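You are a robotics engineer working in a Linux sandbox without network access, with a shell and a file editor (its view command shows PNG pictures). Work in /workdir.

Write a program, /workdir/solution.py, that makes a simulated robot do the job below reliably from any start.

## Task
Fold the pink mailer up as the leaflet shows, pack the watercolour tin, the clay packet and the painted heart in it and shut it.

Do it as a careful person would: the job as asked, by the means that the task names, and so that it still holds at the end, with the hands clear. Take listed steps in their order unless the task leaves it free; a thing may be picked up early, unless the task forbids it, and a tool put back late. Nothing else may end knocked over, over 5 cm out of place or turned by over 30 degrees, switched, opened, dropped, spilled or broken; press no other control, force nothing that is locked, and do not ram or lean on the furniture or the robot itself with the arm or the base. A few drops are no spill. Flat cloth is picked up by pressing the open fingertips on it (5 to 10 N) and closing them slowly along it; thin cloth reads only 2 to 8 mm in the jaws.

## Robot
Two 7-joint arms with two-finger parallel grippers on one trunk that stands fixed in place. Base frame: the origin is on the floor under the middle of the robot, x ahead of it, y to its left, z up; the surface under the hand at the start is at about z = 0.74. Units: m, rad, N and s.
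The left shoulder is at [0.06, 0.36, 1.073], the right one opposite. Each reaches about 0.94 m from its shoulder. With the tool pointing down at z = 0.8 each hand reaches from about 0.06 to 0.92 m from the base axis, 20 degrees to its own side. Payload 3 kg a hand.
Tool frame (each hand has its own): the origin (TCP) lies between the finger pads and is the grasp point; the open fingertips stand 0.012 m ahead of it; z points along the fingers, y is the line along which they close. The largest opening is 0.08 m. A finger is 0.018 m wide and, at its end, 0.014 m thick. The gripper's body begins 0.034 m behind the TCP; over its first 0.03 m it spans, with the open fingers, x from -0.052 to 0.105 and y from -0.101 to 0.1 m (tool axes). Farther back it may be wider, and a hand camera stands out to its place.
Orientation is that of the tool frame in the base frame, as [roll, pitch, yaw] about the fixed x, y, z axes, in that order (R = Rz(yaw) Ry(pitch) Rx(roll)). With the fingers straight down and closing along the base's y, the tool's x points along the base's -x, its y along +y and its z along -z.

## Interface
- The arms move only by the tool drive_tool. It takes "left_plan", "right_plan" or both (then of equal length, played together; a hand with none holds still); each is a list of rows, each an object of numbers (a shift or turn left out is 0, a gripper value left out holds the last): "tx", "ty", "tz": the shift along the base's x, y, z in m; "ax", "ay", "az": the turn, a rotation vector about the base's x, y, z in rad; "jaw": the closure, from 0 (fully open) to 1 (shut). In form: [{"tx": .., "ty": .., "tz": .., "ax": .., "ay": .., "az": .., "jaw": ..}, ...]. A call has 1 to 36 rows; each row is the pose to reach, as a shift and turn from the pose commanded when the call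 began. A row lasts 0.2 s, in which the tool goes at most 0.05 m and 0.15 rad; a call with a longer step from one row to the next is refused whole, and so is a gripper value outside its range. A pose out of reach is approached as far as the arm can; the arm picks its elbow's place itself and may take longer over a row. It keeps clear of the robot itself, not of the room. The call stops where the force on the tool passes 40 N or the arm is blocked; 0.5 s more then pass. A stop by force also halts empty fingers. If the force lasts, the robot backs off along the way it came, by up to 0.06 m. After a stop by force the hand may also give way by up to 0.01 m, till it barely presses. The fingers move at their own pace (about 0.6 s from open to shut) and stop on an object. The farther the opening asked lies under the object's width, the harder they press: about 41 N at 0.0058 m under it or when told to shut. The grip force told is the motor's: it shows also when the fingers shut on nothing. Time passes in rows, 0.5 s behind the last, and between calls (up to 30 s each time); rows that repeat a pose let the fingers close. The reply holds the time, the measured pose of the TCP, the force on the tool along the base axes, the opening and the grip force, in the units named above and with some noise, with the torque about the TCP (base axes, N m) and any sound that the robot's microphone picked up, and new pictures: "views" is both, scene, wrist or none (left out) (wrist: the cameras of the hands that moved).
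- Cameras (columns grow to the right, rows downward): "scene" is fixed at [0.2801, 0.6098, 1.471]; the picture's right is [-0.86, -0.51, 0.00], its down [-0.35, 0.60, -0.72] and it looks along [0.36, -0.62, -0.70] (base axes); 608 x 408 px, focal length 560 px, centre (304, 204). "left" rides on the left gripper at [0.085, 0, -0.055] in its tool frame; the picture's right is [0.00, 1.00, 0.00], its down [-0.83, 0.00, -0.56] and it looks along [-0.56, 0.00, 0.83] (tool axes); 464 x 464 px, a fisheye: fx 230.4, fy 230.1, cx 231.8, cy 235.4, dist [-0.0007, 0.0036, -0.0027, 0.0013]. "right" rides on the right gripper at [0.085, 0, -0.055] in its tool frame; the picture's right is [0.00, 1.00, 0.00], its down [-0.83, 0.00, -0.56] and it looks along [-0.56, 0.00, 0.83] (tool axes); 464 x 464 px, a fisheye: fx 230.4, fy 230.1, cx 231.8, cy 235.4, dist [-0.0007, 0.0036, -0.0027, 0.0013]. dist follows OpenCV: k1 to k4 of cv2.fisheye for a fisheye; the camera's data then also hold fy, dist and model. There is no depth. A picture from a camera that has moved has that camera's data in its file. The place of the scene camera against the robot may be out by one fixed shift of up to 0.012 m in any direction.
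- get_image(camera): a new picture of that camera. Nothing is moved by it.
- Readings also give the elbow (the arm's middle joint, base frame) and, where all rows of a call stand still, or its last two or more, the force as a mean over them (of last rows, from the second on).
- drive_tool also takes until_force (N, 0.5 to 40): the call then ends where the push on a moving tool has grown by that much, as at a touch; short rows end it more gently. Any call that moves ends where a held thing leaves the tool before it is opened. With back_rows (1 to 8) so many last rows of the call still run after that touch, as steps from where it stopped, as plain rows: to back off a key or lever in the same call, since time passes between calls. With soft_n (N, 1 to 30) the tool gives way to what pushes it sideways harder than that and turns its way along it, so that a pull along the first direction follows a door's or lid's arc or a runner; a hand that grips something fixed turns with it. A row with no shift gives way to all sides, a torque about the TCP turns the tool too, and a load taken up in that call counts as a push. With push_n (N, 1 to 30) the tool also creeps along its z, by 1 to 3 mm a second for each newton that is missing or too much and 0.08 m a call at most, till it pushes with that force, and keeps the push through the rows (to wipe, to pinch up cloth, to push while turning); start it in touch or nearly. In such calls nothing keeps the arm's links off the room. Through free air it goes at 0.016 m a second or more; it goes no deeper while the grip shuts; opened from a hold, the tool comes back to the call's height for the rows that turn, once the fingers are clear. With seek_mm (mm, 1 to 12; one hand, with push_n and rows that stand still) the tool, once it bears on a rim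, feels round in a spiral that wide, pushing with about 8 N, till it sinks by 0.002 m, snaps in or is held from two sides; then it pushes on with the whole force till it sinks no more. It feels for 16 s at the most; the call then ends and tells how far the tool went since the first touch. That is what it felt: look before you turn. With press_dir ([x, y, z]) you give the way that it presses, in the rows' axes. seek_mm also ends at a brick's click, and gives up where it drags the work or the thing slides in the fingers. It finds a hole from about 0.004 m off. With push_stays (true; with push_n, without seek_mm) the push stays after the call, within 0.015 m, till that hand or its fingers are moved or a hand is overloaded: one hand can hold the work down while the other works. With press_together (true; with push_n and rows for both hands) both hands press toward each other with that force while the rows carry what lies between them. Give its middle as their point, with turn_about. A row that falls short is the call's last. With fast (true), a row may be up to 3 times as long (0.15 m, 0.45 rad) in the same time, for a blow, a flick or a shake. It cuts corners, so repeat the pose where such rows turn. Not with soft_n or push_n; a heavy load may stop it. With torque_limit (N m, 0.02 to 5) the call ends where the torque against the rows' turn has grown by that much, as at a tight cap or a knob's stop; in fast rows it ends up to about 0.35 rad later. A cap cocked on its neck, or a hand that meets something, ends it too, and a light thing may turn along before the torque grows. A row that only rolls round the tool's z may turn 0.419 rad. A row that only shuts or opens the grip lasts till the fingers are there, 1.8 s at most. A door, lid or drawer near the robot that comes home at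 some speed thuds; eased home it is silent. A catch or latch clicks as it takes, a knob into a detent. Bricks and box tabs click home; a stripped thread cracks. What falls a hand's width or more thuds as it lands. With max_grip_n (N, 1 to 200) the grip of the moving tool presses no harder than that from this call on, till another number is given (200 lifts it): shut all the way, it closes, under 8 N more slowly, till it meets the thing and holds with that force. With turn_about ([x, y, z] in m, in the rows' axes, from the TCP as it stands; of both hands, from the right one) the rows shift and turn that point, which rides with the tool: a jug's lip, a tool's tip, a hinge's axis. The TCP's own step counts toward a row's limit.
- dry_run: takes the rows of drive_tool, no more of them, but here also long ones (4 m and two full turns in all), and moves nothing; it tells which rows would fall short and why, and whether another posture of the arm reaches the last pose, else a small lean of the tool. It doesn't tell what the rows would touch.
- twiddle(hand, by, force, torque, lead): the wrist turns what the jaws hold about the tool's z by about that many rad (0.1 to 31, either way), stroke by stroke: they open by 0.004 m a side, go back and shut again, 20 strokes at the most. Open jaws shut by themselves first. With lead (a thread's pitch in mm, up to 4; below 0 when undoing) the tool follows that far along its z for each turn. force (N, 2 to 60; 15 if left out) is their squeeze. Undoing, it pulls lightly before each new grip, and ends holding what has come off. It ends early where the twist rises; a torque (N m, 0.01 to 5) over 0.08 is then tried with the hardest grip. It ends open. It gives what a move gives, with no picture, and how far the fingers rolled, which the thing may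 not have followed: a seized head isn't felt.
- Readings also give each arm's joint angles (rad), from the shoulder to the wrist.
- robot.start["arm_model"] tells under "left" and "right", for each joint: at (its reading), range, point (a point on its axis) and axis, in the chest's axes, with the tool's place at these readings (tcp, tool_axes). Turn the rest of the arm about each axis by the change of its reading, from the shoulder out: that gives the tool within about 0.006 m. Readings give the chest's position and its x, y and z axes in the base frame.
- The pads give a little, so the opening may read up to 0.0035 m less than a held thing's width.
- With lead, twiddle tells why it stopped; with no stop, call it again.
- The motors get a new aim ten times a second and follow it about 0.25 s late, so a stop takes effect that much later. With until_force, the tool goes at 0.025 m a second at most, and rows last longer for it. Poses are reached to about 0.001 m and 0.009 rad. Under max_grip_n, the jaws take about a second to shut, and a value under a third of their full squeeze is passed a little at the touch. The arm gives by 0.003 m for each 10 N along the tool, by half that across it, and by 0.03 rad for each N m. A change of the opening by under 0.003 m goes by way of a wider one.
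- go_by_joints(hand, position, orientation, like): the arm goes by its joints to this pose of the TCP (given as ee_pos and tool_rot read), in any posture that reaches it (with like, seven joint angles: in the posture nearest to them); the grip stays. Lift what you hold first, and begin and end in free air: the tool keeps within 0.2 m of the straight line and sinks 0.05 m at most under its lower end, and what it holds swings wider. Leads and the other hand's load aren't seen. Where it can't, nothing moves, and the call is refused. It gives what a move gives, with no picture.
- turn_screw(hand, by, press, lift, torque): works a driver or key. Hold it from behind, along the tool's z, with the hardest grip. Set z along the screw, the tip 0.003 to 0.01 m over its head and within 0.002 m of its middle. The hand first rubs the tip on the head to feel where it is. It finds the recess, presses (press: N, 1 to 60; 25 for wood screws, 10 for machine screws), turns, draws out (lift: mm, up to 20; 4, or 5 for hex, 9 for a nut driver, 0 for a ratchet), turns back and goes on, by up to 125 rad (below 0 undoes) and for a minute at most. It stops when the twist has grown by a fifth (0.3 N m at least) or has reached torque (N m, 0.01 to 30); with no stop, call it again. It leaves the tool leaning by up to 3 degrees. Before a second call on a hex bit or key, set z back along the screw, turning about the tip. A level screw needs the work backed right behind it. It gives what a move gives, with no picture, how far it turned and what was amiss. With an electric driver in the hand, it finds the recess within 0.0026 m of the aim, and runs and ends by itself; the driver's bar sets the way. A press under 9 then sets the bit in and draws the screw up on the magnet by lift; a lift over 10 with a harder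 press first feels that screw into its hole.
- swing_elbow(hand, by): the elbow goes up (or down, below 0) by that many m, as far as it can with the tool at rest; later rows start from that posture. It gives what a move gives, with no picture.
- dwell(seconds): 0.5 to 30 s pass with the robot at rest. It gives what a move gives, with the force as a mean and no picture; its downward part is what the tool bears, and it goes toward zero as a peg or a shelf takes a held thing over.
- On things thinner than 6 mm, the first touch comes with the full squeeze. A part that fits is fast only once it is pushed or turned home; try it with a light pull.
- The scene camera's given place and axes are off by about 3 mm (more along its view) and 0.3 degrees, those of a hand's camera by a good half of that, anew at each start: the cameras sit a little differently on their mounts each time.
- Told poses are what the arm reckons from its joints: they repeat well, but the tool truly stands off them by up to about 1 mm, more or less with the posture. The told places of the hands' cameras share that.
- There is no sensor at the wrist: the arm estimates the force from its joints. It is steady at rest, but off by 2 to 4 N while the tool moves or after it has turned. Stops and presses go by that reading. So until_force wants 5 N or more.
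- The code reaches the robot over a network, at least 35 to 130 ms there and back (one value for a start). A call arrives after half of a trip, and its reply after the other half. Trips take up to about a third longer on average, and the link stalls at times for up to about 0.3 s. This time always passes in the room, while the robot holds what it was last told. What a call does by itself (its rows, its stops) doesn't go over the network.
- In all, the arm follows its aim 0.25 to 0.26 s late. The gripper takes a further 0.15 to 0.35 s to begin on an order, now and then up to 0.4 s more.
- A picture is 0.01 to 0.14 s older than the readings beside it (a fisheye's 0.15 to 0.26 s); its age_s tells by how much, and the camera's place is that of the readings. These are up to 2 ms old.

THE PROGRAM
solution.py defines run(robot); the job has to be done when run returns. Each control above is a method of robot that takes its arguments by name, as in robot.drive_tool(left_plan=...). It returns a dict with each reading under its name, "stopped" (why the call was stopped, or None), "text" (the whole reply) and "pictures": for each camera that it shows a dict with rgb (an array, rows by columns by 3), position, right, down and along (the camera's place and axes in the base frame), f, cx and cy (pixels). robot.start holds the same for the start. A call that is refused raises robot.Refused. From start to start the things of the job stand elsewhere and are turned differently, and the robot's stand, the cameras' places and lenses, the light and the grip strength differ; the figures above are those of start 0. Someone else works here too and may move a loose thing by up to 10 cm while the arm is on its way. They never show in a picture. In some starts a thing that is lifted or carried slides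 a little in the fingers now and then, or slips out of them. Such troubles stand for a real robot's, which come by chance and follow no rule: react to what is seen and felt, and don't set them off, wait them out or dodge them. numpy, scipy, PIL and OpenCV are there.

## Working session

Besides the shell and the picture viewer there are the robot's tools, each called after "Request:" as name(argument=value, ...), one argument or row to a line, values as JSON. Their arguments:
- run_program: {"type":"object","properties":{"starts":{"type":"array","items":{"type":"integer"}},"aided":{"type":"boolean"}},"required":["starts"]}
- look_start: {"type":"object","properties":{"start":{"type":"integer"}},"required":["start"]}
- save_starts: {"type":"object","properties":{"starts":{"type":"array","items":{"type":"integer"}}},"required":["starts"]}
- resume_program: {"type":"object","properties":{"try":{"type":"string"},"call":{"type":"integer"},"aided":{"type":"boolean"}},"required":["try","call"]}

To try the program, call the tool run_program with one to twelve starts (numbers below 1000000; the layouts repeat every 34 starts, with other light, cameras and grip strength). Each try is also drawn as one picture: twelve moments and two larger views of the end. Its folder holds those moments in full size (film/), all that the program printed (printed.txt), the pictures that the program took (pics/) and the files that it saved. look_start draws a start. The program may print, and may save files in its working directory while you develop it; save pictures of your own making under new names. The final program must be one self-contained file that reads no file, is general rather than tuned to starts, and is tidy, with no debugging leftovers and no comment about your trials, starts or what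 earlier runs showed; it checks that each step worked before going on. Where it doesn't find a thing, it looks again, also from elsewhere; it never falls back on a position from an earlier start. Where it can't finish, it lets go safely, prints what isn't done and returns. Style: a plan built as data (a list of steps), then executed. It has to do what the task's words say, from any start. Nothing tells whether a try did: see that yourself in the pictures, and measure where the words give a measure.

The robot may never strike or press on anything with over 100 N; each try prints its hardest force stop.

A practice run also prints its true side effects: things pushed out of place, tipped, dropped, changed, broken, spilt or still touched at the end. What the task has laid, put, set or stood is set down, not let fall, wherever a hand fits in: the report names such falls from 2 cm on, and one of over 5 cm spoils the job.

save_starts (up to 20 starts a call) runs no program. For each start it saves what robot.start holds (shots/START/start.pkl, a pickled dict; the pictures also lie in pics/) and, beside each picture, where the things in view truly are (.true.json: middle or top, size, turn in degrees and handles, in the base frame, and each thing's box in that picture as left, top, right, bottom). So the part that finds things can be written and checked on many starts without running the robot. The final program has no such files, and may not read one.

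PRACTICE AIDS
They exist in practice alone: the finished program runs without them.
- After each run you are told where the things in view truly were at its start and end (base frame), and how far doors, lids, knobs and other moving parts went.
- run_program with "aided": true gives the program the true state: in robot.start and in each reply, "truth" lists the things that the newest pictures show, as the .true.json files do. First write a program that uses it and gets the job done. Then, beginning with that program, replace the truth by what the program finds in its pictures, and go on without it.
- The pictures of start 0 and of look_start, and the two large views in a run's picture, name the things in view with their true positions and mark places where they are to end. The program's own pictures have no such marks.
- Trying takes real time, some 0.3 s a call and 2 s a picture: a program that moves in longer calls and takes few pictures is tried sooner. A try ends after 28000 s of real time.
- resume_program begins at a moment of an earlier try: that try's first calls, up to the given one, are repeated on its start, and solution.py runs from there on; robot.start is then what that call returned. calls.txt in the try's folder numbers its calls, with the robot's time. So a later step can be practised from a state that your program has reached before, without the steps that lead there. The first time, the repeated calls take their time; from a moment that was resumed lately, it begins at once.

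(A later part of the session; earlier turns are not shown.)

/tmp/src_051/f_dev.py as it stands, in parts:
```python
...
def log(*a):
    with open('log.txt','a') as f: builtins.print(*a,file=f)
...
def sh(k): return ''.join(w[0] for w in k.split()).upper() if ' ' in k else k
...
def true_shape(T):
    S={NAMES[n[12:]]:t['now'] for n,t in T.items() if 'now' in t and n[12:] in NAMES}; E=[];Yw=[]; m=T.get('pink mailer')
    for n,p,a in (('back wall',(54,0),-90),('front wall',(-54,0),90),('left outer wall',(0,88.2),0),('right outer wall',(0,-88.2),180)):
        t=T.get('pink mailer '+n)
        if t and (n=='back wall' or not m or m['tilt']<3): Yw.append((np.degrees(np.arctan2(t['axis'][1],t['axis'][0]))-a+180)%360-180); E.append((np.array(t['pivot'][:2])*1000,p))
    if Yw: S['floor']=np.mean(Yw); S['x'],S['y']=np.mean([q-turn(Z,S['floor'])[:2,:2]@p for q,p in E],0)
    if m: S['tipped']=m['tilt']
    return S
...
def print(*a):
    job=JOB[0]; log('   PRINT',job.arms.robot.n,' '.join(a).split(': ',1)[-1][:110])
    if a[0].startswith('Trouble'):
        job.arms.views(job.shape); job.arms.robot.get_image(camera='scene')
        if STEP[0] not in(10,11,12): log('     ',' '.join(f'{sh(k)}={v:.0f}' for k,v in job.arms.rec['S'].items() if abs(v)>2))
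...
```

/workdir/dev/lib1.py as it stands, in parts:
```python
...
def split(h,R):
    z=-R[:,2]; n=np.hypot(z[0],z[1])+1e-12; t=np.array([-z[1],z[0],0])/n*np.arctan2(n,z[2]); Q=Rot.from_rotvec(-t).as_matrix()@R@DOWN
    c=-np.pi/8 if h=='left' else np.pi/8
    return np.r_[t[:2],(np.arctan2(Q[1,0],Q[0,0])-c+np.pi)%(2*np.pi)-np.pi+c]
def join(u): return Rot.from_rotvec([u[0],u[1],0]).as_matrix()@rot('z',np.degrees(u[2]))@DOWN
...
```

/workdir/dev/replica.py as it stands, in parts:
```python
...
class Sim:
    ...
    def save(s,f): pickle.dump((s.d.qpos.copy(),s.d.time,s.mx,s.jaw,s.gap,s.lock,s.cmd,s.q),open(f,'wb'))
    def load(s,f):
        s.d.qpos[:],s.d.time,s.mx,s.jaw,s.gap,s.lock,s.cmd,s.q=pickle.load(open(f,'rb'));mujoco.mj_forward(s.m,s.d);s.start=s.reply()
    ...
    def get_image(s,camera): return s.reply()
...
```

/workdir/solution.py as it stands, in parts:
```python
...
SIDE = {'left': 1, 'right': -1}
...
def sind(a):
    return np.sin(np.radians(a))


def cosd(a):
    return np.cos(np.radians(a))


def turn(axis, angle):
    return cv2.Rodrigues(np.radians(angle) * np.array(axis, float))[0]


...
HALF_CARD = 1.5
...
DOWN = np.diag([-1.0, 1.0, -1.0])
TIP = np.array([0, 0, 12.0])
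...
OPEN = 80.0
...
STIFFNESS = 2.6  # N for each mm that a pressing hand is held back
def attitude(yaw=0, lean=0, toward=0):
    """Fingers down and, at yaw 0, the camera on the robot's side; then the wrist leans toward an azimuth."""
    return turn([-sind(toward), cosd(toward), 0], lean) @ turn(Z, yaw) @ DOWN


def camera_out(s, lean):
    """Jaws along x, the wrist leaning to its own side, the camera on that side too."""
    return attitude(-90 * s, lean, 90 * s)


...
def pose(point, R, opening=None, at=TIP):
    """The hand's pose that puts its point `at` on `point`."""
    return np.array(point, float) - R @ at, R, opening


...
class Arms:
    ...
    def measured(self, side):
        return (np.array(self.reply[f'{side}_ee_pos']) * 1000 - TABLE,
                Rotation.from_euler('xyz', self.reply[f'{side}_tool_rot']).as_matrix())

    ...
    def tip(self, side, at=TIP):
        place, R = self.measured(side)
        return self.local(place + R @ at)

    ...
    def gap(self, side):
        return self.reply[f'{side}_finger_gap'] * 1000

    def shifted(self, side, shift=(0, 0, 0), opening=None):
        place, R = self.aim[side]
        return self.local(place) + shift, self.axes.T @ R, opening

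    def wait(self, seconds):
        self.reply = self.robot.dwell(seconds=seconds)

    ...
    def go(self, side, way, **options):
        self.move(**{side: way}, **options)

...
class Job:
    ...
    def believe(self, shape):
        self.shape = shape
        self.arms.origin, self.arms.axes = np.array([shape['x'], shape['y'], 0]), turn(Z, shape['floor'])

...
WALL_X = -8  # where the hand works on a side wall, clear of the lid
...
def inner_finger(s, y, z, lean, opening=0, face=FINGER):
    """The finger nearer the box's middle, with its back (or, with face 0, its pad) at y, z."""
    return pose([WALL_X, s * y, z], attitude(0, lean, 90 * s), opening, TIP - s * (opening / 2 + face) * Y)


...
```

View /workdir/dev/m152.png

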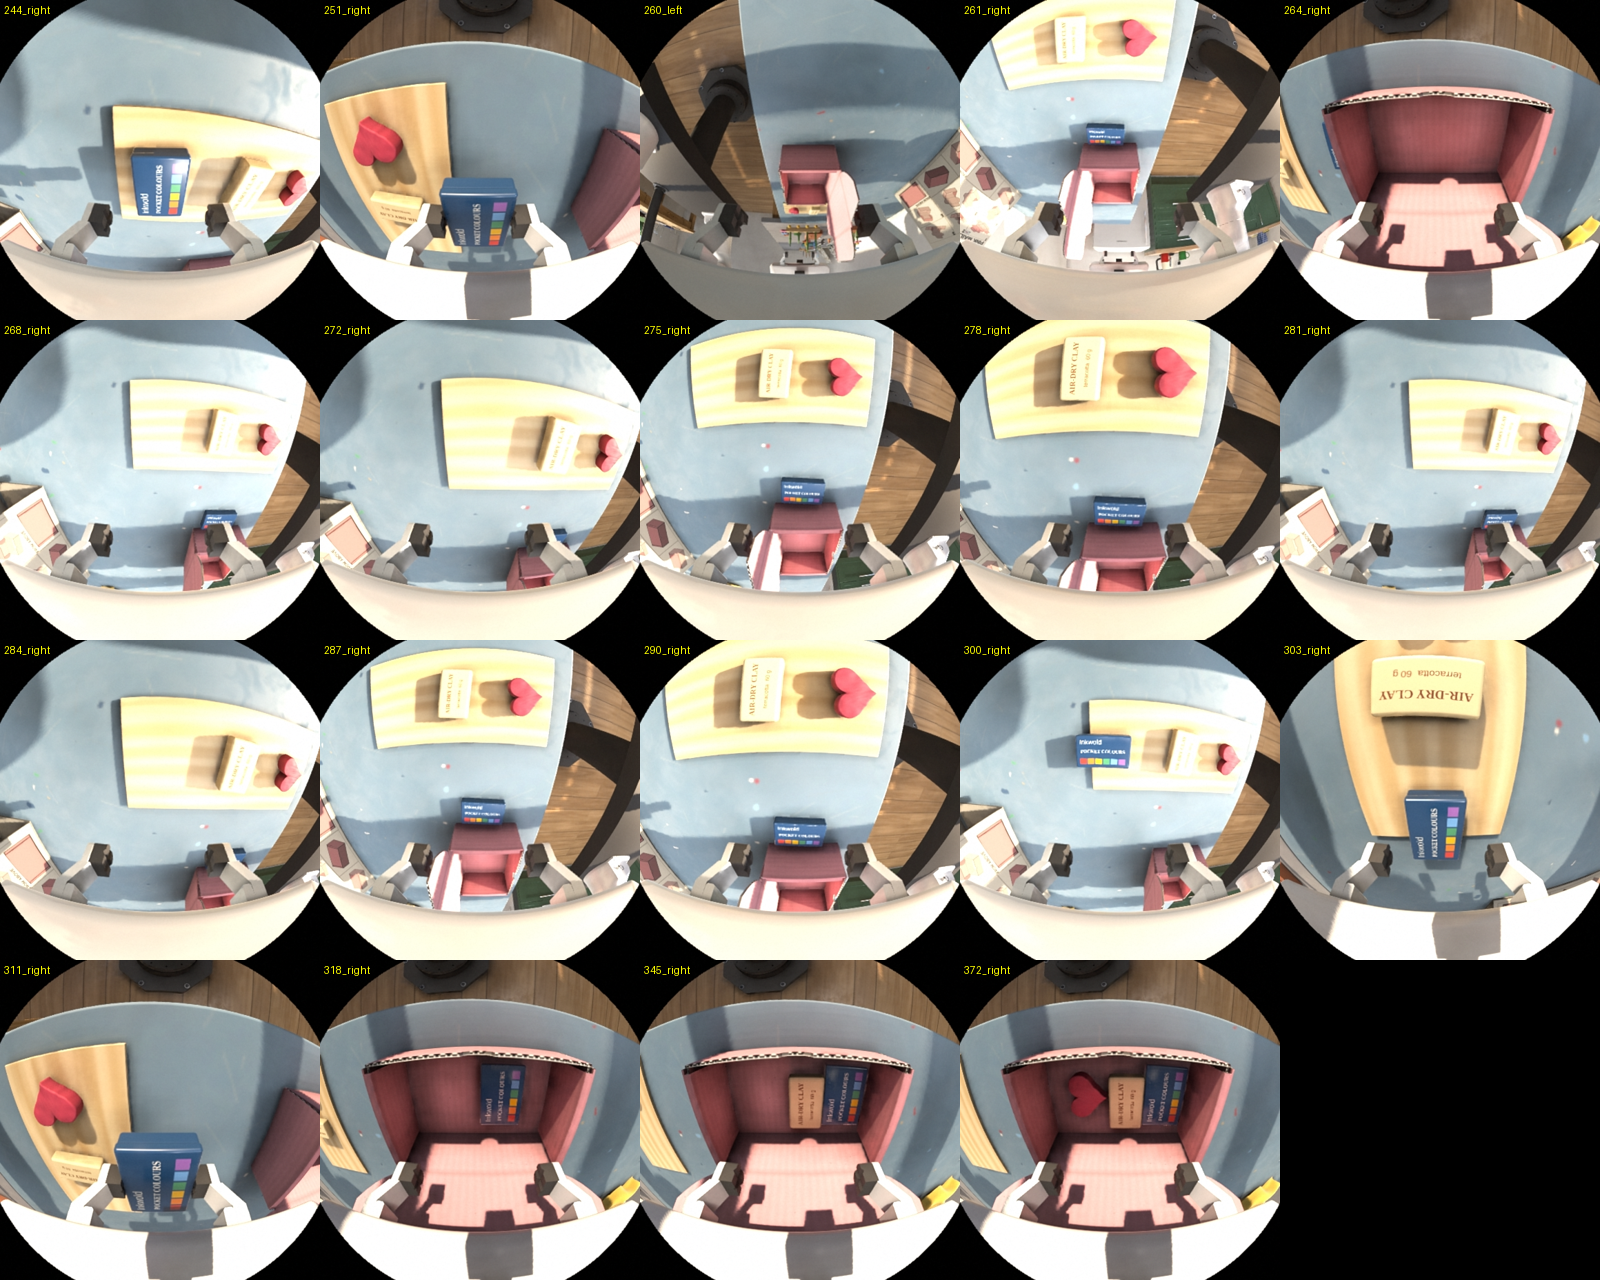

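```bash
cd /workdir && cat > dev/ends.py <<'E'
import sys, glob, json, os
import numpy as np
from PIL import Image, ImageDraw
pre=sys.argv[1]
runs=sorted(glob.glob(f'runs/{pre}_start*'))
W=260
cols=6
im=Image.new('RGB',(W*cols,W*((len(runs)+1)//2)))
for i,r in enumerate(runs):
    rights=sorted(glob.glob(r+'/pics/*_right.json')); lefts=sorted(glob.glob(r+'/pics/*_left.json'))
    inside=None
    for f in rights:
        d=json.load(open(f))
        a=d.get('along') or d.get('forward')
        if a[0]>0.5 and 0.88<d['position'][2]<0.93: inside=f
    for k,(f,box) in enumerate(((inside,(100,90,364,354)),(lefts[-1],(152,160,312,320)),(rights[-1],(152,160,312,320)))):
        a=Image.open(f[:-5]+'.png').convert('RGB').crop(box).resize((W,W),Image.LANCZOS)
        ImageDraw.Draw(a).text((4,4),r[-3:]+' '+os.path.basename(f)[:-5],fill=(255,255,0))
        im.paste(a,(W*((i%2)*3+k),W*(i//2)))
im.save('dev/ends.png')
E
cat runs/061_start152/pics/372_right.json | head -c 600; python dev/ends.py 061
```

```text
{"position": [0.4295, 0.1913, 0.9078], "right": [-0.0394, 0.9992, -0.0014], "down": [0.8261, 0.0333, 0.5625], "along": [0.5621, 0.0209, -0.8269], "f": 230.4, "cx": 231.8, "cy": 235.4, "fy": 230.1, "dist": [-0.0007, 0.0036, -0.0027, 0.0013], "model": "fisheye", "age_s": 0.215}
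```

View /workdir/dev/ends.png

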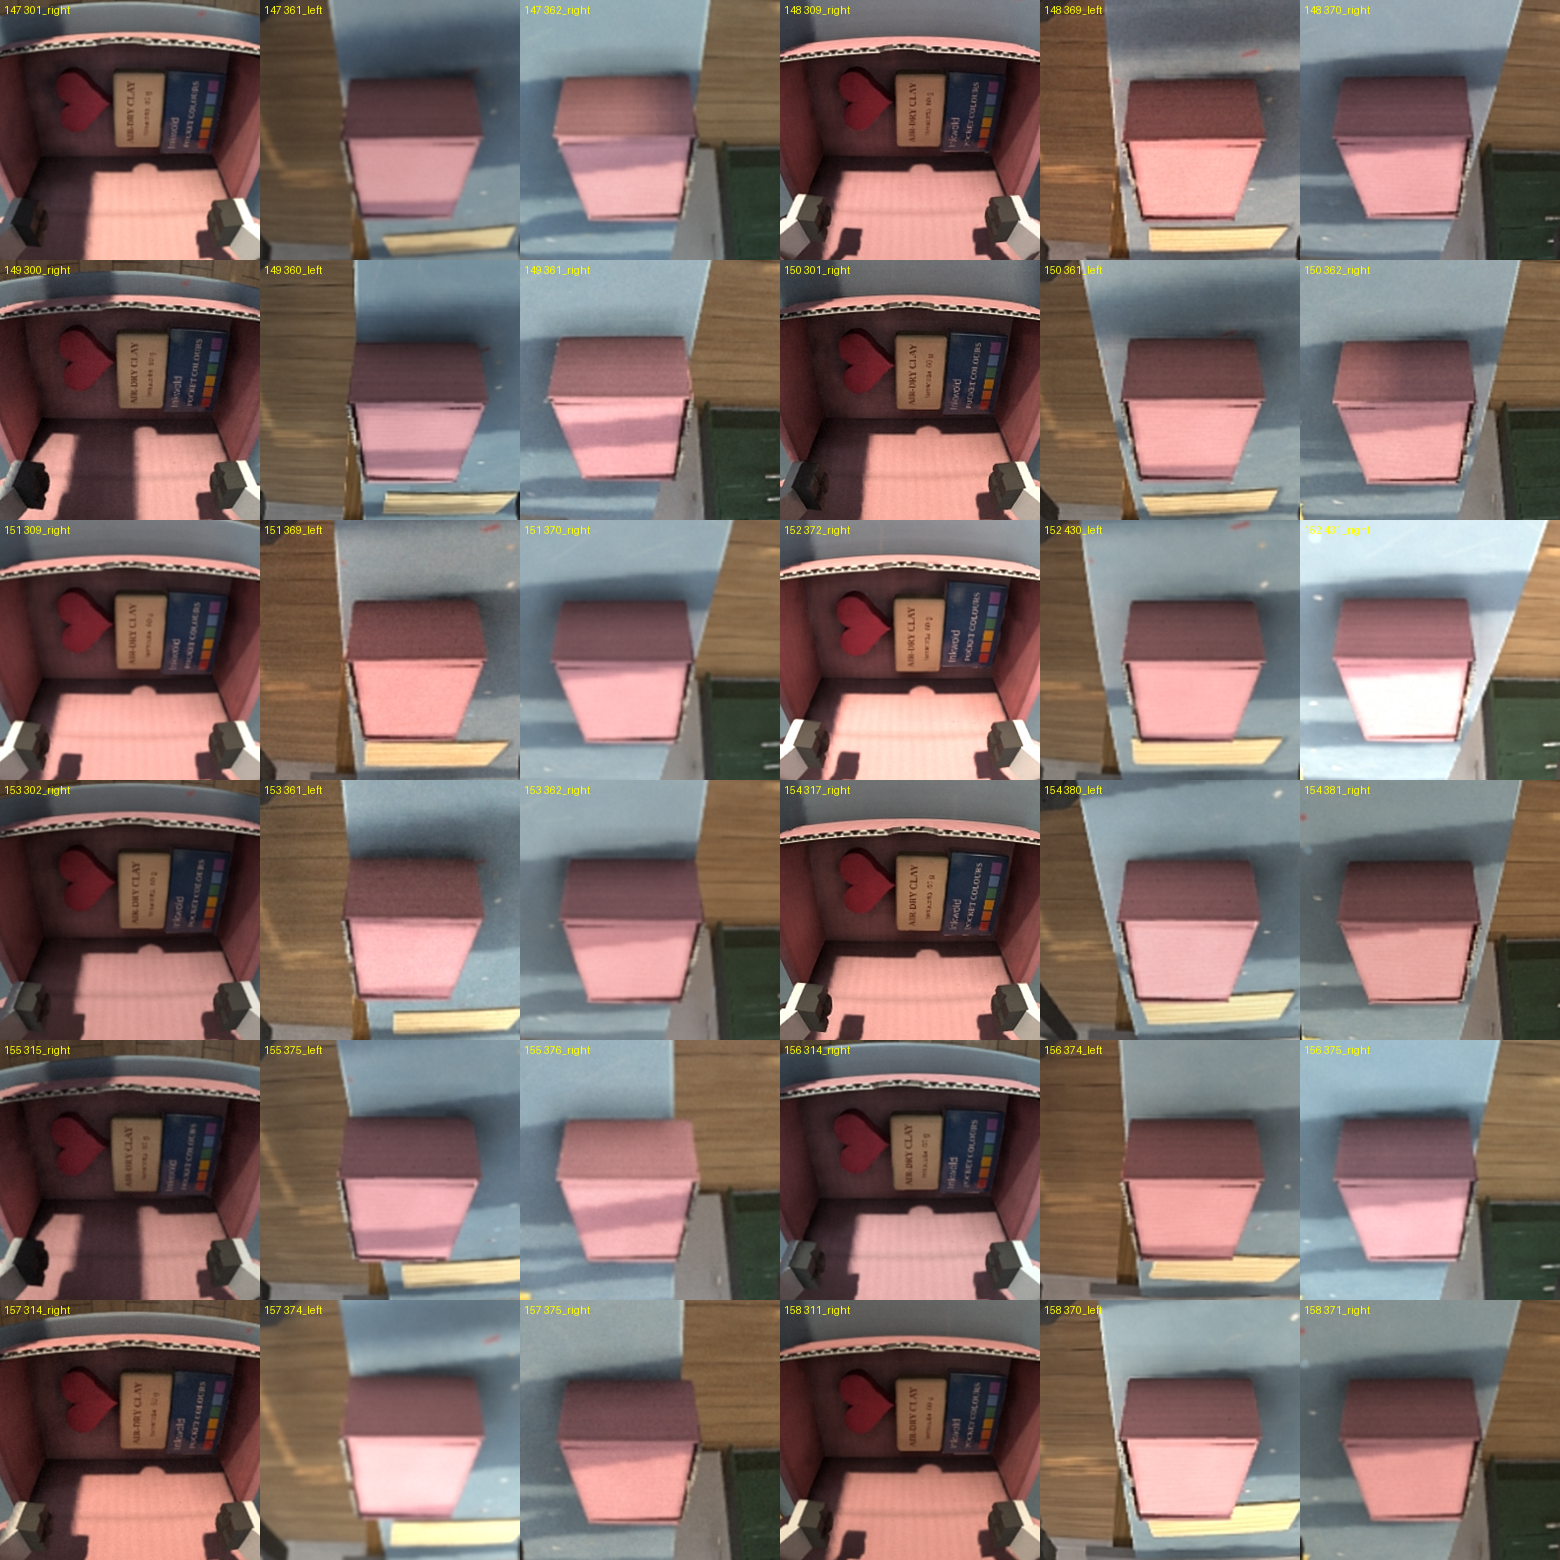

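```bash
cd /workdir && cat src/mk.sh; cat src/f_dev.py; cat dev/pre_lock.py; cat dev/S.py; sed -n 125,200p runs/061_start155/calls.txt | tr '\n' ';'
```

```text
#!/bin/bash
# mk.sh USE_TRUTH TRIES LAST [run step]
cd /workdir/src; cat a_head.py b_vision.py c_arms.py d_steps.py e_plan.py f_dev.py > ../solution.py
echo "USE_TRUTH=$1; TRIES=$2; LAST=$3; RESUME=None" >> ../solution.py
if [ -n "$4" ]; then python - $4 $5 <<'P'
import sys
for l in open(f'/workdir/runs/{sys.argv[1]}/state.txt'):
    s=eval(l)
    if s[1]==int(sys.argv[2]): open('/workdir/solution.py','a').write(f'RESUME={s[1:]!r}\n'); print('call',s[0]); break
P
fi
import pickle, os, json, builtins, time, traceback
np.set_printoptions(precision=1, suppress=True, linewidth=200)
def log(*a):
    with open('log.txt','a') as f: builtins.print(*a,file=f)
NAMES={'back wall':'back','front wall':'front','lid':'lid','tuck flap':'tuck'}
for _s in SIDE:
    for a,b in (('outer wall','outer'),('wall top','top'),('inner wall','inner'),('front ear','front ear'),('back ear','back ear'),('lid wing','wing')): NAMES[f'{_s} {a}']=f'{_s} {b}'
def sh(k): return ''.join(w[0] for w in k.split()).upper() if ' ' in k else k
SEEN={}
class Tap:
    def __init__(s,r): s.r=r; s.T={}; s.n=0; s.Refused=r.Refused; s.start=r.start
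    def __getattr__(s,name):
        def call(**k):
            o=getattr(s.r,name)(**k); s.n+=1
            if name=='get_image':
                s.T.update({t['name']:t for t in o.get('truth',[])})
                for t in o.get('truth',[]):
                    if t['name'] in('pink mailer','watercolour tin','clay packet','painted heart','gift board'):
                        c=np.array(t['centre'])*1000; b=SEEN.get(t['name'],c); SEEN[t['name']]=c
                        if 12<np.linalg.norm((c-b)[:2])<(125 if 'mailer' not in t['name'] else 999) and not('mailer' in t['name'] and STEP[0] in(1,9)) and not('tin' in t['name'] and STEP[0]==11) and c[2]-b[2]>-50 and STEP[0]<13: log('   MOVED',s.n,t['name'],c-b)
            else:
                s.T={}
                fr=[f for f in traceback.extract_stack() if f.name not in('call','move','go','wait','drive')][-1]
                with open('q.txt','a') as f: f.write(f"{s.n} {fr.name}:{fr.lineno} t={o['clock']} "+' | '.join(f"{np.round(np.array(o[h+'_ee_pos'])*1000-TABLE,1)} F{np.round(o[h+'_force']).astype(int)} g{o[h+'_finger_gap']*1000:.1f}" for h in SIDE)+' Q '+json.dumps([list(map(float,o[h+'_joint angles'])) for h in SIDE])+'\n')
                extra=[l for l in o['text'].split('\n') if l and not l.startswith(('left_','right_','chest','clock','left joints allow','right joints allow','stops so far'))]
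                if extra and name!='dwell': log('   !!',s.n,fr.name,fr.lineno,str(extra)[:230])
            return o
        return call
def true_shape(T):
    S={NAMES[n[12:]]:t['now'] for n,t in T.items() if 'now' in t and n[12:] in NAMES}; E=[];Yw=[]; m=T.get('pink mailer')
    for n,p,a in (('back wall',(54,0),-90),('front wall',(-54,0),90),('left outer wall',(0,88.2),0),('right outer wall',(0,-88.2),180)):
        t=T.get('pink mailer '+n)
        if t and (n=='back wall' or not m or m['tilt']<3): Yw.append((np.degrees(np.arctan2(t['axis'][1],t['axis'][0]))-a+180)%360-180); E.append((np.array(t['pivot'][:2])*1000,p))
    if Yw: S['floor']=np.mean(Yw); S['x'],S['y']=np.mean([q-turn(Z,S['floor'])[:2,:2]@p for q,p in E],0)
    if m: S['tipped']=m['tilt']
    return S
_views=Arms.views
def views(self,shape,sides=tuple(SIDE)):
    V=_views(self,shape,sides); fr=traceback.extract_stack()[-2].name
    self.rec=dict(n=self.robot.n,fn=fr,step=STEP[0],pics={v.side:v.picture for v in V},balls=list(self.balls()),shape=dict(shape),T=self.robot.T,S=true_shape(self.robot.T))
    pickle.dump(self.rec,open(f'v{self.robot.n:03d}.pkl','wb')); return V
Arms.views=views
_fit=Job.fit
def fit(self,V,expected):
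    r=self.arms.rec; r['expected']=expected; pickle.dump(r,open(f"v{r['n']:03d}.pkl",'wb')); t0=time.time()
    q=_fit(self,V,expected); S=r['S']; e=self.shape
    log(f"   fit q={q:.2f} {time.time()-t0:.0f}s",' '.join(f"{sh(k)}={e[k]:.1f}"+(f"({e[k]-S[k]:+.1f})" if k in S else '') for k in('x','y','floor')),' '.join(f"{sh(k)}={e[k]:.0f}"+(f"/{S[k]:.0f}" if k in S else '') for k in ['tipped',*PANELS] if k!='floor' and (k in expected or abs(e[k]-S.get(k,e[k]))>(3 if ' ' not in k else 9))))
    if USE_TRUTH and 'x' in S: self.believe({**e,**expected,**S}); return 1
    return q
Job.fit=fit
_fg=find_gift
def find_gift(view,name,*a):
    r=_fg(view,name,*a); t=[t for n,t in JOB[0].arms.robot.T.items() if name in n.split()]
    if a[-1]!=20: log(f'   {name}={r[0]:.2f}',*[f"e{np.linalg.norm(np.array(r[1:3])-np.array(t['centre'][:2])*1000):.0f}"+(' @%.0f,%.0f,%.0f'%tuple(JOB[0].arms.local(np.array(t['centre'])*1000-TABLE)) if a[-1]==70 else '')+(f" tilt{t['tilt']}" if t['tilt']>2 else '') for t in t])
    return r
find_gift=find_gift
STEP=[0];JOB=[0]
_bc=box_contents
def box_contents(*a):
    r=_bc(*a); log('   box',*[f'{k}:{v[0]:.0f}..{v[1]:.0f}' for k,v in r.items()],*['@%.0f,%.0f,%.0f'%tuple(JOB[0].arms.local(np.array(t['centre'])*1000-TABLE)) for n,t in JOB[0].arms.robot.T.items() if n in('watercolour tin','clay packet','painted heart')[STEP[0]-10:STEP[0]-9]]); return r
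_mg=match_gift
def match_gift(v,n,c,top,*a):
    r=_mg(v,n,c,top,*a)
    if top>50: log(f'   held {r[0][0]:.2f} {r[0][1]-c[0]:.0f}')
    return r
def print(*a):
    job=JOB[0]; log('   PRINT',job.arms.robot.n,' '.join(a).split(': ',1)[-1][:110])
    if a[0].startswith('Trouble'):
        job.arms.views(job.shape); job.arms.robot.get_image(camera='scene')
        if STEP[0] not in(10,11,12): log('     ',' '.join(f'{sh(k)}={v:.0f}' for k,v in job.arms.rec['S'].items() if abs(v)>2))
_ach=achieve
def achieve(job,aim,*a):
    i=STEP[0]=[p[0] for p in PLAN].index(aim); n=job.arms.robot.n; log(f'{i} {aim} call={n} t={job.arms.reply["clock"]}')
    with open('state.txt','a') as f: f.write(repr((n,i,{k:float(v) for k,v in job.shape.items()},job.table_edge and float(job.table_edge),{k:list(map(float,v)) for k,v in job.gifts.items()}))+'\n')
    return _ach(job,aim,*a)
def run(robot):
    job=JOB[0]=Job(Tap(robot)); first=0
    if RESUME:
        first,shape,job.table_edge,job.gifts=RESUME; job.gifts={k:np.array(v) for k,v in job.gifts.items()}; job.believe(shape)
    PRE(job)
    execute(job,PLAN[first:LAST+1]); log('END',job.arms.reply['clock'])
def PRE(job): pass
def PRE(job):
    arms=job.arms; side='right'; s=-1
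    def astride(z, opening=0):
        return pose([WALL_X, s * 84.7, z], DOWN, opening)
    def st(tag):
        T=arms.robot.get_image(camera='right')['truth']; S=true_shape({t['name']:t for t in T})
        log(tag,'clicks',arms.clicks,'gap',round(arms.gap(side),1),arms.reply['right_grasp_force'],arms.force(side),arms.tip(side),{sh(k):round(float(v),1) for k,v in S.items() if sh(k) in('RO','RT','RI')})
    st('start')
    EXP(arms,side,astride,st)
    raise SystemExit
"""Short digest of the last N tries' logs: only what is out of the ordinary."""
import sys,glob,re,os,time
runs=sorted(glob.glob('/workdir/runs/*'),key=lambda d:[int(x) for x in re.findall(r'\d+',os.path.basename(d))])
sel=[d for d in runs if os.path.basename(d).startswith(sys.argv[1] if len(sys.argv)>1 else os.path.basename(runs[-1])[:3])]
print(time.strftime('%H:%M'))
for d in sel:
    out=[];step=0;qs=[]
    for l in open(d+'/log.txt'):
        m=re.match(r'(\d+) .* call=',l)
        if m: step=int(m[1]); continue
        l=l.strip()
        if l.startswith('fit'):
            q=float(l[6:10]); e=[abs(float(x)) for x in re.findall(r'\(([-+.\d]+)\)',l)]; qs.append(q)
            if q<.75 or e and (max(e[:2])>3 or e[2]>1): out.append(f'{step}:{l[:110]}')
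            if step in(7,8): out+=re.findall(r'%sT=\d+/\d+'%'RL'[step-7],l)
            if step==17: out+=re.findall(r'lid=[\d/]+',l)
        elif l.startswith('edge') or re.match(r'box .*@',l) and len(re.findall(r'\.\.',l))==step-9 or re.match(r'held [.\d]+ -?[0-3]$',l): pass
        elif 'packed and shut' in l: out.append('OK')
        elif re.match(r"!! \d+ lock_side \d+ \['heard: click, click'\]",l): pass
        elif re.match(r'(tin|clay|heart)=',l):
            m=re.match(r'\w+=([\d.]+)(?: e(\d+))?',l)
            if '@' in l or float(m[1])<.75 or int(m[2] or 0)>(3 if step else 9): out.append(l)
        else: out.append(f'{step}:{l[:170]}')
    print(os.path.basename(d),'|',' | '.join(out))
125 251.9 s drive_tool;126 255.1 s drive_tool;127 256.2 s dwell;128 256.3 s get_image;129 256.4 s get_image;130 259.8 s drive_tool;131 263.0 s drive_tool;132 265.1 s drive_tool;133 268.3 s drive_tool;134 269.5 s drive_tool;135 270.9 s drive_tool;136 273.8 s drive_tool;137 278.4 s drive_tool;138 281.6 s drive_tool;139 284.0 s drive_tool;140 285.0 s drive_tool;141 287.6 s drive_tool;142 290.4 s drive_tool;143 294.0 s drive_tool;144 296.9 s drive_tool;145 298.1 s drive_tool;146 299.3 s drive_tool;147 301.1 s drive_tool;148 303.7 s drive_tool;149 305.3 s drive_tool;150 306.9 s drive_tool;151 310.1 s drive_tool;152 311.9 s drive_tool;153 313.1 s drive_tool;154 314.9 s drive_tool;155 317.5 s drive_tool;156 318.9 s drive_tool;157 320.3 s drive_tool;158 324.0 s drive_tool;159 325.4 s drive_tool;160 328.1 s drive_tool;161 331.3 s drive_tool;162 334.6 s drive_tool;163 336.0 s go_by_joints;164 337.1 s dwell;165 337.2 s get_image;166 337.4 s get_image;167 341.3 s drive_tool;168 344.5 s drive_tool;169 346.6 s drive_tool;170 349.8 s drive_tool;171 351.0 s drive_tool;172 352.4 s drive_tool;173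 355.2 s drive_tool;174 359.8 s drive_tool;175 363.0 s drive_tool;176 365.4 s drive_tool;177 366.9 s drive_tool;178 369.8 s drive_tool;179 371.0 s drive_tool;180 372.2 s drive_tool;181 374.6 s drive_tool;182 377.2 s drive_tool;183 379.0 s drive_tool;184 380.6 s drive_tool;185 383.8 s drive_tool;186 385.2 s drive_tool;187 387.8 s drive_tool;188 390.4 s drive_tool;189 393.6 s drive_tool;190 395.6 s go_by_joints;191 396.7 s dwell;192 396.8 s get_image;193 396.9 s get_image;194 403.7 s drive_tool;195 406.1 s drive_tool;196 409.9 s drive_tool;197 413.0 s drive_tool;198 414.1 s dwell;199 414.3 s get_image;200 414.4 s get_image;
```

```bash
cd /workdir && cat src/a_head.py; sed -n 1,140p src/b_vision.py
```

```text
"""Folds the pink mailer, packs the three gifts in it and shuts it.

Lengths are mm and angles degrees. Room coordinates are the base frame's, with z counted from the table top.
Mailer coordinates have their origin under the middle of its floor, x toward its lid and y to the left.
"""
import re

import cv2
import numpy as np
from scipy.spatial.transform import Rotation

TABLE = np.array([0.0, 0.0, 740.0])
SIDE = {'left': 1, 'right': -1}
OTHER = {'left': 'right', 'right': 'left'}


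class Trouble(Exception):
    """A step did not work."""


def require(condition, complaint):
    if not condition:
        raise Trouble(complaint)


def sind(a):
    return np.sin(np.radians(a))


def cosd(a):
    return np.cos(np.radians(a))


def turn(axis, angle):
    return cv2.Rodrigues(np.radians(angle) * np.array(axis, float))[0]


X, Y, Z = np.eye(3)


# ---------------------------------------------------------------- the mailer's shape

def blank_panels():
    """name: (parent, point on the hinge, hinge axis, outline on the flat blank)"""
    def mirrored(half):
        return half + [(x, -y) for x, y in half[::-1]]

    panels = {
        'floor': (None, (0, 0), Z, mirrored([(-54, 88), (54, 88)])),
        'front': ('floor', (-54, 0), Y, mirrored([(-106, 4), (-110, 9), (-116.5, 11), (-116.5, 85), (-54, 85)])),
        'back': ('floor', (54, 0), -Y, mirrored([(54, 85), (117, 85)])),
        'lid': ('back', (117, 0), -Y, mirrored([(117, 77), (222, 77)])),
        'tuck': ('lid', (222, 0), -Y, mirrored([(222, 71), (264, 71), (275, 66), (280, 55)])),
    }
    ear = [(56.5, 85), (56.5, 131), (60, 134.5), (99, 134.5), (113, 110), (115, 85)]
    sided = {
        'front ear': ('front', 85, [(-x, y) for x, y in ear]),
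        'back ear': ('back', 85, ear),
        'wing': ('lid', 77, [(119.5, 77), (130, 100), (150, 118), (166, 130), (198, 130), (216, 77)]),
        'outer': ('floor', 88.2, [(-54, 88.2), (54, 88.2), (54, 151.2), (-54, 151.2)]),
        'top': ('{} outer', 151.2, [(-51, 151.2), (51, 151.2), (51, 158.1), (-51, 158.1)]),
        'inner': ('{} top', 158.1, [(-51, 158.1), (51, 158.1), (48.5, 220), (-48.5, 220)]),
    }
    for side, s in SIDE.items():
        for name, (parent, hinge, outline) in sided.items():
            panels[f'{side} {name}'] = (parent.format(side), (0, s * hinge), s * X, [(x, s * y) for x, y in outline])
    return panels


def rim_points(outline, spacing=6):
    corners = np.array(outline, float)
    runs = [np.linspace(a, b, int(np.linalg.norm(b - a) / spacing) + 1, endpoint=False)
            for a, b in zip(corners, np.roll(corners, -1, 0))]
    return np.pad(np.concatenate(runs), ((0, 0), (0, 1)))


PANELS = blank_panels()
RIMS = {name: rim_points(panel[3]) for name, panel in PANELS.items()}
HALF_CARD = 1.5
MOUNT_SPREAD = {(side, i): spread for side in SIDE for i, spread in enumerate([1.5, 1.5, 2, 0.2, 0.2, 0.2])}
FLAT = dict.fromkeys(['x', 'y', 'tipped', *PANELS, *MOUNT_SPREAD], 0.0)


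def panel_poses(shape):
    """A shape holds the floor's x, y, turn ('floor') and backward tip, every hinge's angle and the cameras' misalignment."""
    poses = {None: (np.eye(3), np.array([shape['x'], shape['y'], HALF_CARD]))}
    for name, (parent, pivot, axis, _) in PANELS.items():
        R, t = poses[parent]
        folded = R @ turn(axis, shape[name])
        if parent is None:
            R, folded, pivot = folded, folded @ turn(Y, shape['tipped']), (54, 0)
        poses[name] = (folded, t + (R - folded)[:, :2] @ pivot)
    return poses


def faces(shape, eye):
    """The rim of each panel's face that is turned to the eye."""
    poses = panel_poses(shape)
    rims = []
    for name, rim in RIMS.items():
        R, t = poses[name]
        rims.append(rim @ R.T + t + R[:, 2] * np.clip((eye - t) @ R[:, 2] / 10, -HALF_CARD, HALF_CARD))
    return rims


# ---------------------------------------------------------------- seeing

MAGENTA = np.float32([1, -1.75, 0.75])  # nil on white, wood and the blue table


def sample(image, pixels, outside=0):
    pixels = pixels.astype(np.float32)
    return cv2.remap(image, pixels[..., 0], pixels[..., 1], cv2.INTER_LINEAR, borderValue=outside)


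def level_grid(xs, ys, height):
    return np.stack(np.meshgrid(xs, ys, [height], indexing='ij'), -1)[:, :, 0]


class View:
    """One picture, its camera, and which of its pixels are pink or may be hidden by the robot."""

    def __init__(self, side, picture, shape, robot_balls=()):
        self.side, self.picture = side, picture
        self.align(shape)
        self.rgb = cv2.GaussianBlur(np.asarray(picture['rgb'], np.float32), (0, 0), 0.7)
        self.tone = np.log(self.rgb + 4)
        self.warm = self.tone[..., 0] - self.tone[..., 2]
        magenta, light = self.tone @ MAGENTA, self.rgb[..., 1]
        cast = np.median(magenta[(magenta < 0.18) & (light > 50) & (light < 200)])
        share = (magenta - cast * np.interp(light, [180, 250], [1, 0])) / np.interp(light, [100, 180, 250], [0.4, 0.3, 0.03])
        red, _, blue = self.rgb.transpose(2, 0, 1) / np.percentile(self.rgb[..., 0], 99.9)
        bleached = np.clip((red - 0.945) / 0.025, 0, 1) * np.clip((blue - 0.68) / 0.08, 0, 1) * (share < 0.5)
        glare = np.maximum(np.clip((light - 225) / 15, 0, 1), bleached)
        self.pink = np.float32(np.clip(1.6 * share - 0.3, 0, 1) * (1 - glare) + 0.5 * glare)
        self.rosy = self.rgb @ MAGENTA + 15 * self.pink
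        rows, cols = np.indices(self.pink.shape)
        hidden = np.uint8(np.hypot(cols - picture['cx'], rows - picture['cy']) > 1.08 * picture['f'])
        ring = np.array([[cosd(a), sind(a)] for a in range(0, 360, 20)])
        for centre, radius in robot_balls:
            sight = centre - self.eye
            distance = np.linalg.norm(sight)
            if sight @ self.axes[2] > 0 and distance > 1.1 * radius:
                across = np.linalg.svd(sight[None])[2][1:] * radius / np.sqrt(1 - (radius / distance) ** 2)
                cv2.fillPoly(hidden, [np.int32(self.project(centre + ring @ across))], 1)
        self.vote = np.float32((2 * self.pink - 1 + 0.5 * glare) * ((hidden == 0) | (self.pink > 0.7)))
        self.clear = np.float32(hidden == 0)
        self.legible = np.float32(1 - glare)

    def align(self, shape):
        offset = np.array([shape[self.side, i] for i in range(6)])
        told = np.array([self.picture[axis] for axis in ('right', 'down', 'along')])
        self.eye = np.array(self.picture['position']) * 1000 - TABLE + offset[:3] @ told
        self.axes = turn(offset[3:], 1) @ told

    def project(self, points):
        picture = self.picture
        q = (points - self.eye) @ self.axes.T
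        radius = np.hypot(q[..., 0], q[..., 1]) + 1e-9
        angle = np.arctan2(radius, q[..., 2])
        scale = angle * np.polyval([*picture['dist'][::-1], 1], np.minimum(angle, 1.6) ** 2) / radius
        return q[..., :2] * scale[..., None] * [picture['f'], picture['fy']] + [picture['cx'] - 0.5, picture['cy'] - 0.5]

    def outline(self, shape):
        self.align(shape)
        rims = faces(shape, self.eye)
        return np.split(self.project(np.concatenate(rims)), np.cumsum([len(r) for r in rims])[:-1])

    def cover(self, polygons):
        mask = np.zeros(self.pink.shape, np.uint8)
        for polygon in polygons:
            cv2.fillPoly(mask, [np.int32(polygon * 16)], 1, shift=4)
        return mask

    def overlap(self, shape):
        """Pink pixels less other pixels under the shape."""
        mask = self.cover(self.outline(shape))
        return cv2.mean(self.vote, mask)[0] * cv2.countNonZero(mask)

    def midpoints(self, shape):
```

```bash
cd /workdir && python - <<'E'
import glob,re,pickle,os
for d in sorted(glob.glob('runs/05*')):
    P=sorted(glob.glob(d+'/v*.pkl'))
    out={}
    for p in P:
        r=pickle.load(open(p,'rb'))
        if r['step'] in (7,8,17):
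            for k in ('right top','right inner','right outer','left top','left inner'):
                if k in r['S'] and r['S'][k]>30: out[(k,r['step'])]=round(r['S'][k],1)
    if out: print(os.path.basename(d),' '.join(f"{k[0][0].upper()}{k[0].split()[1][0].upper()}{k[1]}={v}" for k,v in out.items() if 'top' in k[0]))
E
```

```text
051_start107 RT7=32.5
051_start123 RT7=88.9 RT8=88.6 LT8=89.7 RT17=88.2 LT17=89.1
051_start124 RT7=88.4 RT8=88.2 LT8=88.9 RT17=87.8 LT17=88.1
051_start127 RT7=87.5 RT8=87.2 LT8=89.5 RT17=86.9 LT17=88.9
051_start128 RT7=88.1 RT8=87.8 LT8=88.9 RT17=87.4 LT17=88.0
051_start129 RT7=88.5 RT8=88.4 LT8=89.0
051_start130 RT7=88.1 RT8=87.7 LT8=89.8 RT17=87.5 LT17=89.3
051_start131 RT7=88.8 RT8=88.6 LT8=89.2 RT17=88.1 LT17=88.6
051_start132 RT7=89.7 RT8=89.4 LT8=90.3 RT17=89.1 LT17=89.5
051_start133 RT7=89.3 RT8=89.0 LT8=89.2 RT17=88.6 LT17=88.7
051_start134 RT7=89.0 RT8=88.8 LT8=89.6 RT17=88.5 LT17=89.2
051_start135 RT7=88.7 RT8=88.4 LT8=88.8 RT17=88.2 LT17=88.4
055_start107 RT7=89.4 RT8=89.0 LT8=89.9
058_start129 RT7=90.0 RT8=89.6 LT8=90.0 RT17=89.2 LT17=89.3
058_start136 RT7=89.3 RT8=89.1 LT8=89.9 RT17=88.4 LT17=89.5
058_start137 RT7=90.4 RT8=90.2 LT8=90.0 RT17=89.7 LT17=89.4
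058_start138 RT7=89.6 RT8=89.2 LT8=89.5 RT17=88.7 LT17=88.9
058_start139 RT7=89.3 RT8=88.9 LT8=89.2 RT17=88.4 LT17=88.6
058_start140 RT7=89.6 RT8=89.2 LT8=89.8 RT17=88.7 LT17=89.3
058_start141 RT7=89.8 RT8=89.6 LT8=89.5 RT17=89.2 LT17=89.0
058_start142 RT7=89.1 RT8=88.5 LT8=89.5 RT17=88.2 LT17=89.0
058_start143 RT7=88.5 RT8=88.1 LT8=89.1 RT17=87.6 LT17=88.1
058_start144 RT7=89.2 RT8=89.0 LT8=89.3 RT17=88.6 LT17=88.9
058_start145 RT7=89.6 RT8=89.1 LT8=89.9 RT17=88.8 LT17=89.4
058_start146 RT7=89.2 RT8=88.9 LT8=90.3 RT17=88.6 LT17=89.7
```

```bash
cd /workdir && cat > dev/pre_lock2.py <<'E'
def PRE(job):
    arms=job.arms; side='right'; s=-1
    T={}
    for c in ('left','right','scene'): T.update({t['name']:t for t in arms.robot.get_image(camera=c)['truth']})
    S=true_shape(T); log({k:round(float(v),1) for k,v in S.items()})
    p,R=arms.measured('left'); p0,R0,_=pose([48, 50, 205], camera_out(1, 25), OPEN, TIP + OPEN / 2 * Y)
    A=R@R0.T; yaw=np.degrees(np.arctan2(A[1,0],A[0,0])); o=p-turn(Z,yaw)@p0; log('from left',o,yaw)
    pr,R=arms.measured('right'); p1,R0,_=inner_finger(s, 48, 81, 45, 62, face=0)
    A=R@R0.T; yaw2=np.degrees(np.arctan2(A[1,0],A[0,0])); o2=pr-turn(Z,yaw2)@p1; log('from right',o2,yaw2)
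    job.believe({**job.shape,**S,'x':(o[0]+o2[0])/2,'y':(o[1]+o2[1])/2,'floor':(yaw+yaw2)/2})
    def st(tag):
        T={}
        for c in ('right',): T.update({t['name']:t for t in arms.robot.get_image(camera=c)['truth']})
        S=true_shape(T)
        log(tag,arms.robot.n,'clicks',arms.clicks,'gap',round(arms.gap(side),1),arms.force(side),arms.tip(side),' '.join(f'{sh(k)}={v:.1f}' for k,v in sorted(S.items()) if sh(k) in('RO','RT','RI','RFE','RBE','front','back','y','tipped')))
    st('start')
    EXP(arms,side,st)
    raise SystemExit
E
cat > dev/exp.py <<'E'
def EXP(arms,side,st):
    s = SIDE[side]
    def rolling(slope, reach, lean):
        y, z = 81.3 - reach * cosd(slope) - HALF_CARD * sind(slope), 64.5 - reach * sind(slope) + HALF_CARD * cosd(slope)
        return inner_finger(s, y, z, lean, (91 - y) / cosd(lean), face=0)
    def nipping(width, lean, opening):
        return pose([WALL_X, s * 89.7, 27], attitude(0, lean, 90 * s), opening, TIP + s * width / 2 * Y)
    def astride(z, opening=0):
        return pose([WALL_X, s * 84.7, z], DOWN, opening)
    arms.go(side, [rolling(-10, 38, 40), rolling(0, 38, 40)]); st('r0')
    arms.go(side, [rolling(slope, 36, lean) for slope, lean in ((10, 35), (20, 30), (25, 20))],pace=8); st('r25')
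    arms.go(side, [rolling(slope, 36, lean) for slope, lean in ((35, 15), (45, 10), (55, 5))], pace=8); st('r55')
    arms.go(side, [rolling(62, 38, 0), rolling(68, 39, 0), rolling(73, 40, 0)], pace=5); st('r73')
    arms.go(side, [nipping(width, lean, width) for width, lean in ((19, 2), (16, 4), (13, 6))], pace=5, max_grip_n=200); st('n13')
    arms.go(side, [nipping(10, lean, 0) for lean in (7, 7, 7, 7, 3, 0)], pace=5, may_stop=True); st('n0')
    arms.go(side, [astride(27)] * 3 + [astride(17)], pace=1.5, may_stop=True, max_grip_n=5); st('a17')
    for force, rows in ((24, 3), (29, 3), (31, 12)):
        deeper = np.clip((force - arms.force(side)[2]) / STIFFNESS, 0, 5)
        arms.go(side, [arms.shifted(side, -deeper * Z)] * rows, pace=1.5, may_stop=True); st(f'p{force}')
    arms.wait(15); st('w15')
    for force, rows in ((34, 3), (36, 3), (37, 12)):
        deeper = np.clip((force - arms.force(side)[2]) / STIFFNESS, 0, 5)
        arms.go(side, [arms.shifted(side, -deeper * Z)] * rows, pace=1.5, may_stop=True); st(f'p{force}')
    arms.wait(15); st('w15')
    arms.go(side, [astride(28, 40)] * 3, pace=20, max_grip_n=200); st('open')
    arms.go(side, [astride(74, 40)], pace=20); arms.wait(5); st('up')
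E
src/mk.sh 0 1 7; cat dev/pre_lock2.py dev/exp.py >> solution.py
```

```text
(no output)
```

Request:
resume_program(
  try="061_start155",
  call=150,
  aided=true,
)

```text
start 155: the program ran to its end; ended at 374 s after 40 calls; force stops 1, the hardest at 41 N; side effects: gift box flap is still touched; picture: runs/062_start155/film.png
truly, at the start (base frame, m): pink mailer middle [0.639, 0.205, 0.741], turned -91.0 degrees; watercolour tin middle [0.743, -0.189, 0.754], turned -85.0 degrees; pink mailer inside top [0.643, 0.205, 0.743], turned -91.0 degrees; clay packet middle [0.658, -0.19, 0.754], turned -94.0 degrees; painted heart middle [0.572, -0.192, 0.754], turned -79.0 degrees; pink mailer left outer wall middle [0.642, 0.325, 0.741], turned to -0.0 degrees (shut 90.0, open 0.0); pink mailer back wall middle [0.725, 0.203, 0.741], turned to -0.0 degrees (shut 90.0, open 0.0); pink mailer left back ear middle [0.726, 0.312, 0.741], turned to 0.0 degrees (shut 90.0, open 0.0); pink mailer front wall middle [0.554, 0.208, 0.741], turned to 0.0 degrees (shut 90.0, open 0.0); pink mailer left wall top middle [0.643, 0.36, 0.741], turned to 0.0 degrees (shut 90.0, open 0.0); pink mailer left front ear middle [0.558, 0.316, 0.741], turned to -0.0 degrees (shut 90.0, open 0.0); pink mailer left inner wall middle [0.644, 0.395, 0.741], turned to 0.0 degrees (shut 90.0, open 0.0); pink mailer right outer wall middle [0.636, 0.086, 0.741], turned to -0.0 degrees (shut 90.0, open 0.0); pink mailer left lid wing middle [0.811, 0.301, 0.741], turned to 0.0 degrees (shut 90.0, open 0.0); pink mailer lid middle [0.808, 0.201, 0.741], turned to -0.0 degrees (shut 90.0, open 0.0); pink mailer right back ear middle [0.72, 0.095, 0.741], turned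 to 0.0 degrees (shut 90.0, open 0.0)
truly, at the end (base frame, m): pink mailer middle [0.562, 0.187, 0.741], turned -88.0 degrees; watercolour tin middle [0.743, -0.189, 0.754], turned -85.0 degrees; pink mailer inside top [0.566, 0.187, 0.743], turned -88.0 degrees; clay packet middle [0.658, -0.19, 0.754], turned -94.0 degrees; painted heart middle [0.572, -0.192, 0.754], turned -79.0 degrees; pink mailer right inner wall middle [0.565, 0.09, 0.804], turned to 70.7 degrees (shut 90.0, open 0.0); pink mailer right wall top middle [0.565, 0.059, 0.794], turned to 45.9 degrees (shut 90.0, open 0.0); pink mailer right front ear middle [0.53, 0.097, 0.774], turned to 80.6 degrees (shut 90.0, open 0.0); pink mailer right outer wall middle [0.565, 0.078, 0.766], turned to 50.7 degrees (shut 90.0, open 0.0); pink mailer right back ear middle [0.595, 0.101, 0.772], turned to 85.9 degrees (shut 90.0, open 0.0); pink mailer tuck flap middle [0.614, 0.188, 0.937], turned to 1.5 degrees (shut 90.0, open 0.0); pink mailer right lid wing middle [0.619, 0.088, 0.857], turned to -1.3 degrees (shut 90.0, open 0.0); pink mailer lid middle [0.616, 0.188, 0.857], turned to 1.7 degrees (shut 90.0, open 0.0); pink mailer front wall middle [0.504, 0.185, 0.772], turned to 82.8 degrees (shut 90.0, open 0.0); pink mailer left lid wing middle [0.613, 0.288, 0.857], turned to 0.1 degrees (shut 90.0, open 0.0); pink mailer back wall middle [0.616, 0.188, 0.773], turned to 89.4 degrees (shut 90.0, open 0.0)
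truly, parts that move: pink mailer left outer wall turns from 90 (shut) to 0 (open) degrees: -0 at the start, -0.1 to 5.3 on the way, 0.4 at the end; pink mailer back wall turns from 90 (shut) to 0 (open) degrees: -0 at the start, -0 to 91.3 on the way, 89.4 at the end; pink mailer left back ear turns from 90 (shut) to 0 (open) degrees: 0 at the start, -1.3 to 127.2 on the way, 74.4 at the end; pink mailer front wall turns from 90 (shut) to 0 (open) degrees: 0 at the start, 0 to 139.6 on the way, 82.8 at the end; pink mailer left wall top turns from 90 (shut) to 0 (open) degrees: 0 at the start, -0.5 to 0.7 on the way, 0.7 at the end; pink mailer left front ear turns from 90 (shut) to 0 (open) degrees: -0 at the start, -6.7 to 128.1 on the way, 74.9 at the end; pink mailer left inner wall turns from 90 (shut) to 0 (open) degrees: 0 at the start, 0 to 0.5 on the way, 0.5 at the end; pink mailer right outer wall turns from 90 (shut) to 0 (open) degrees: -0 at the start, -0.2 to 90.5 on the way, 50.7 at the end
```

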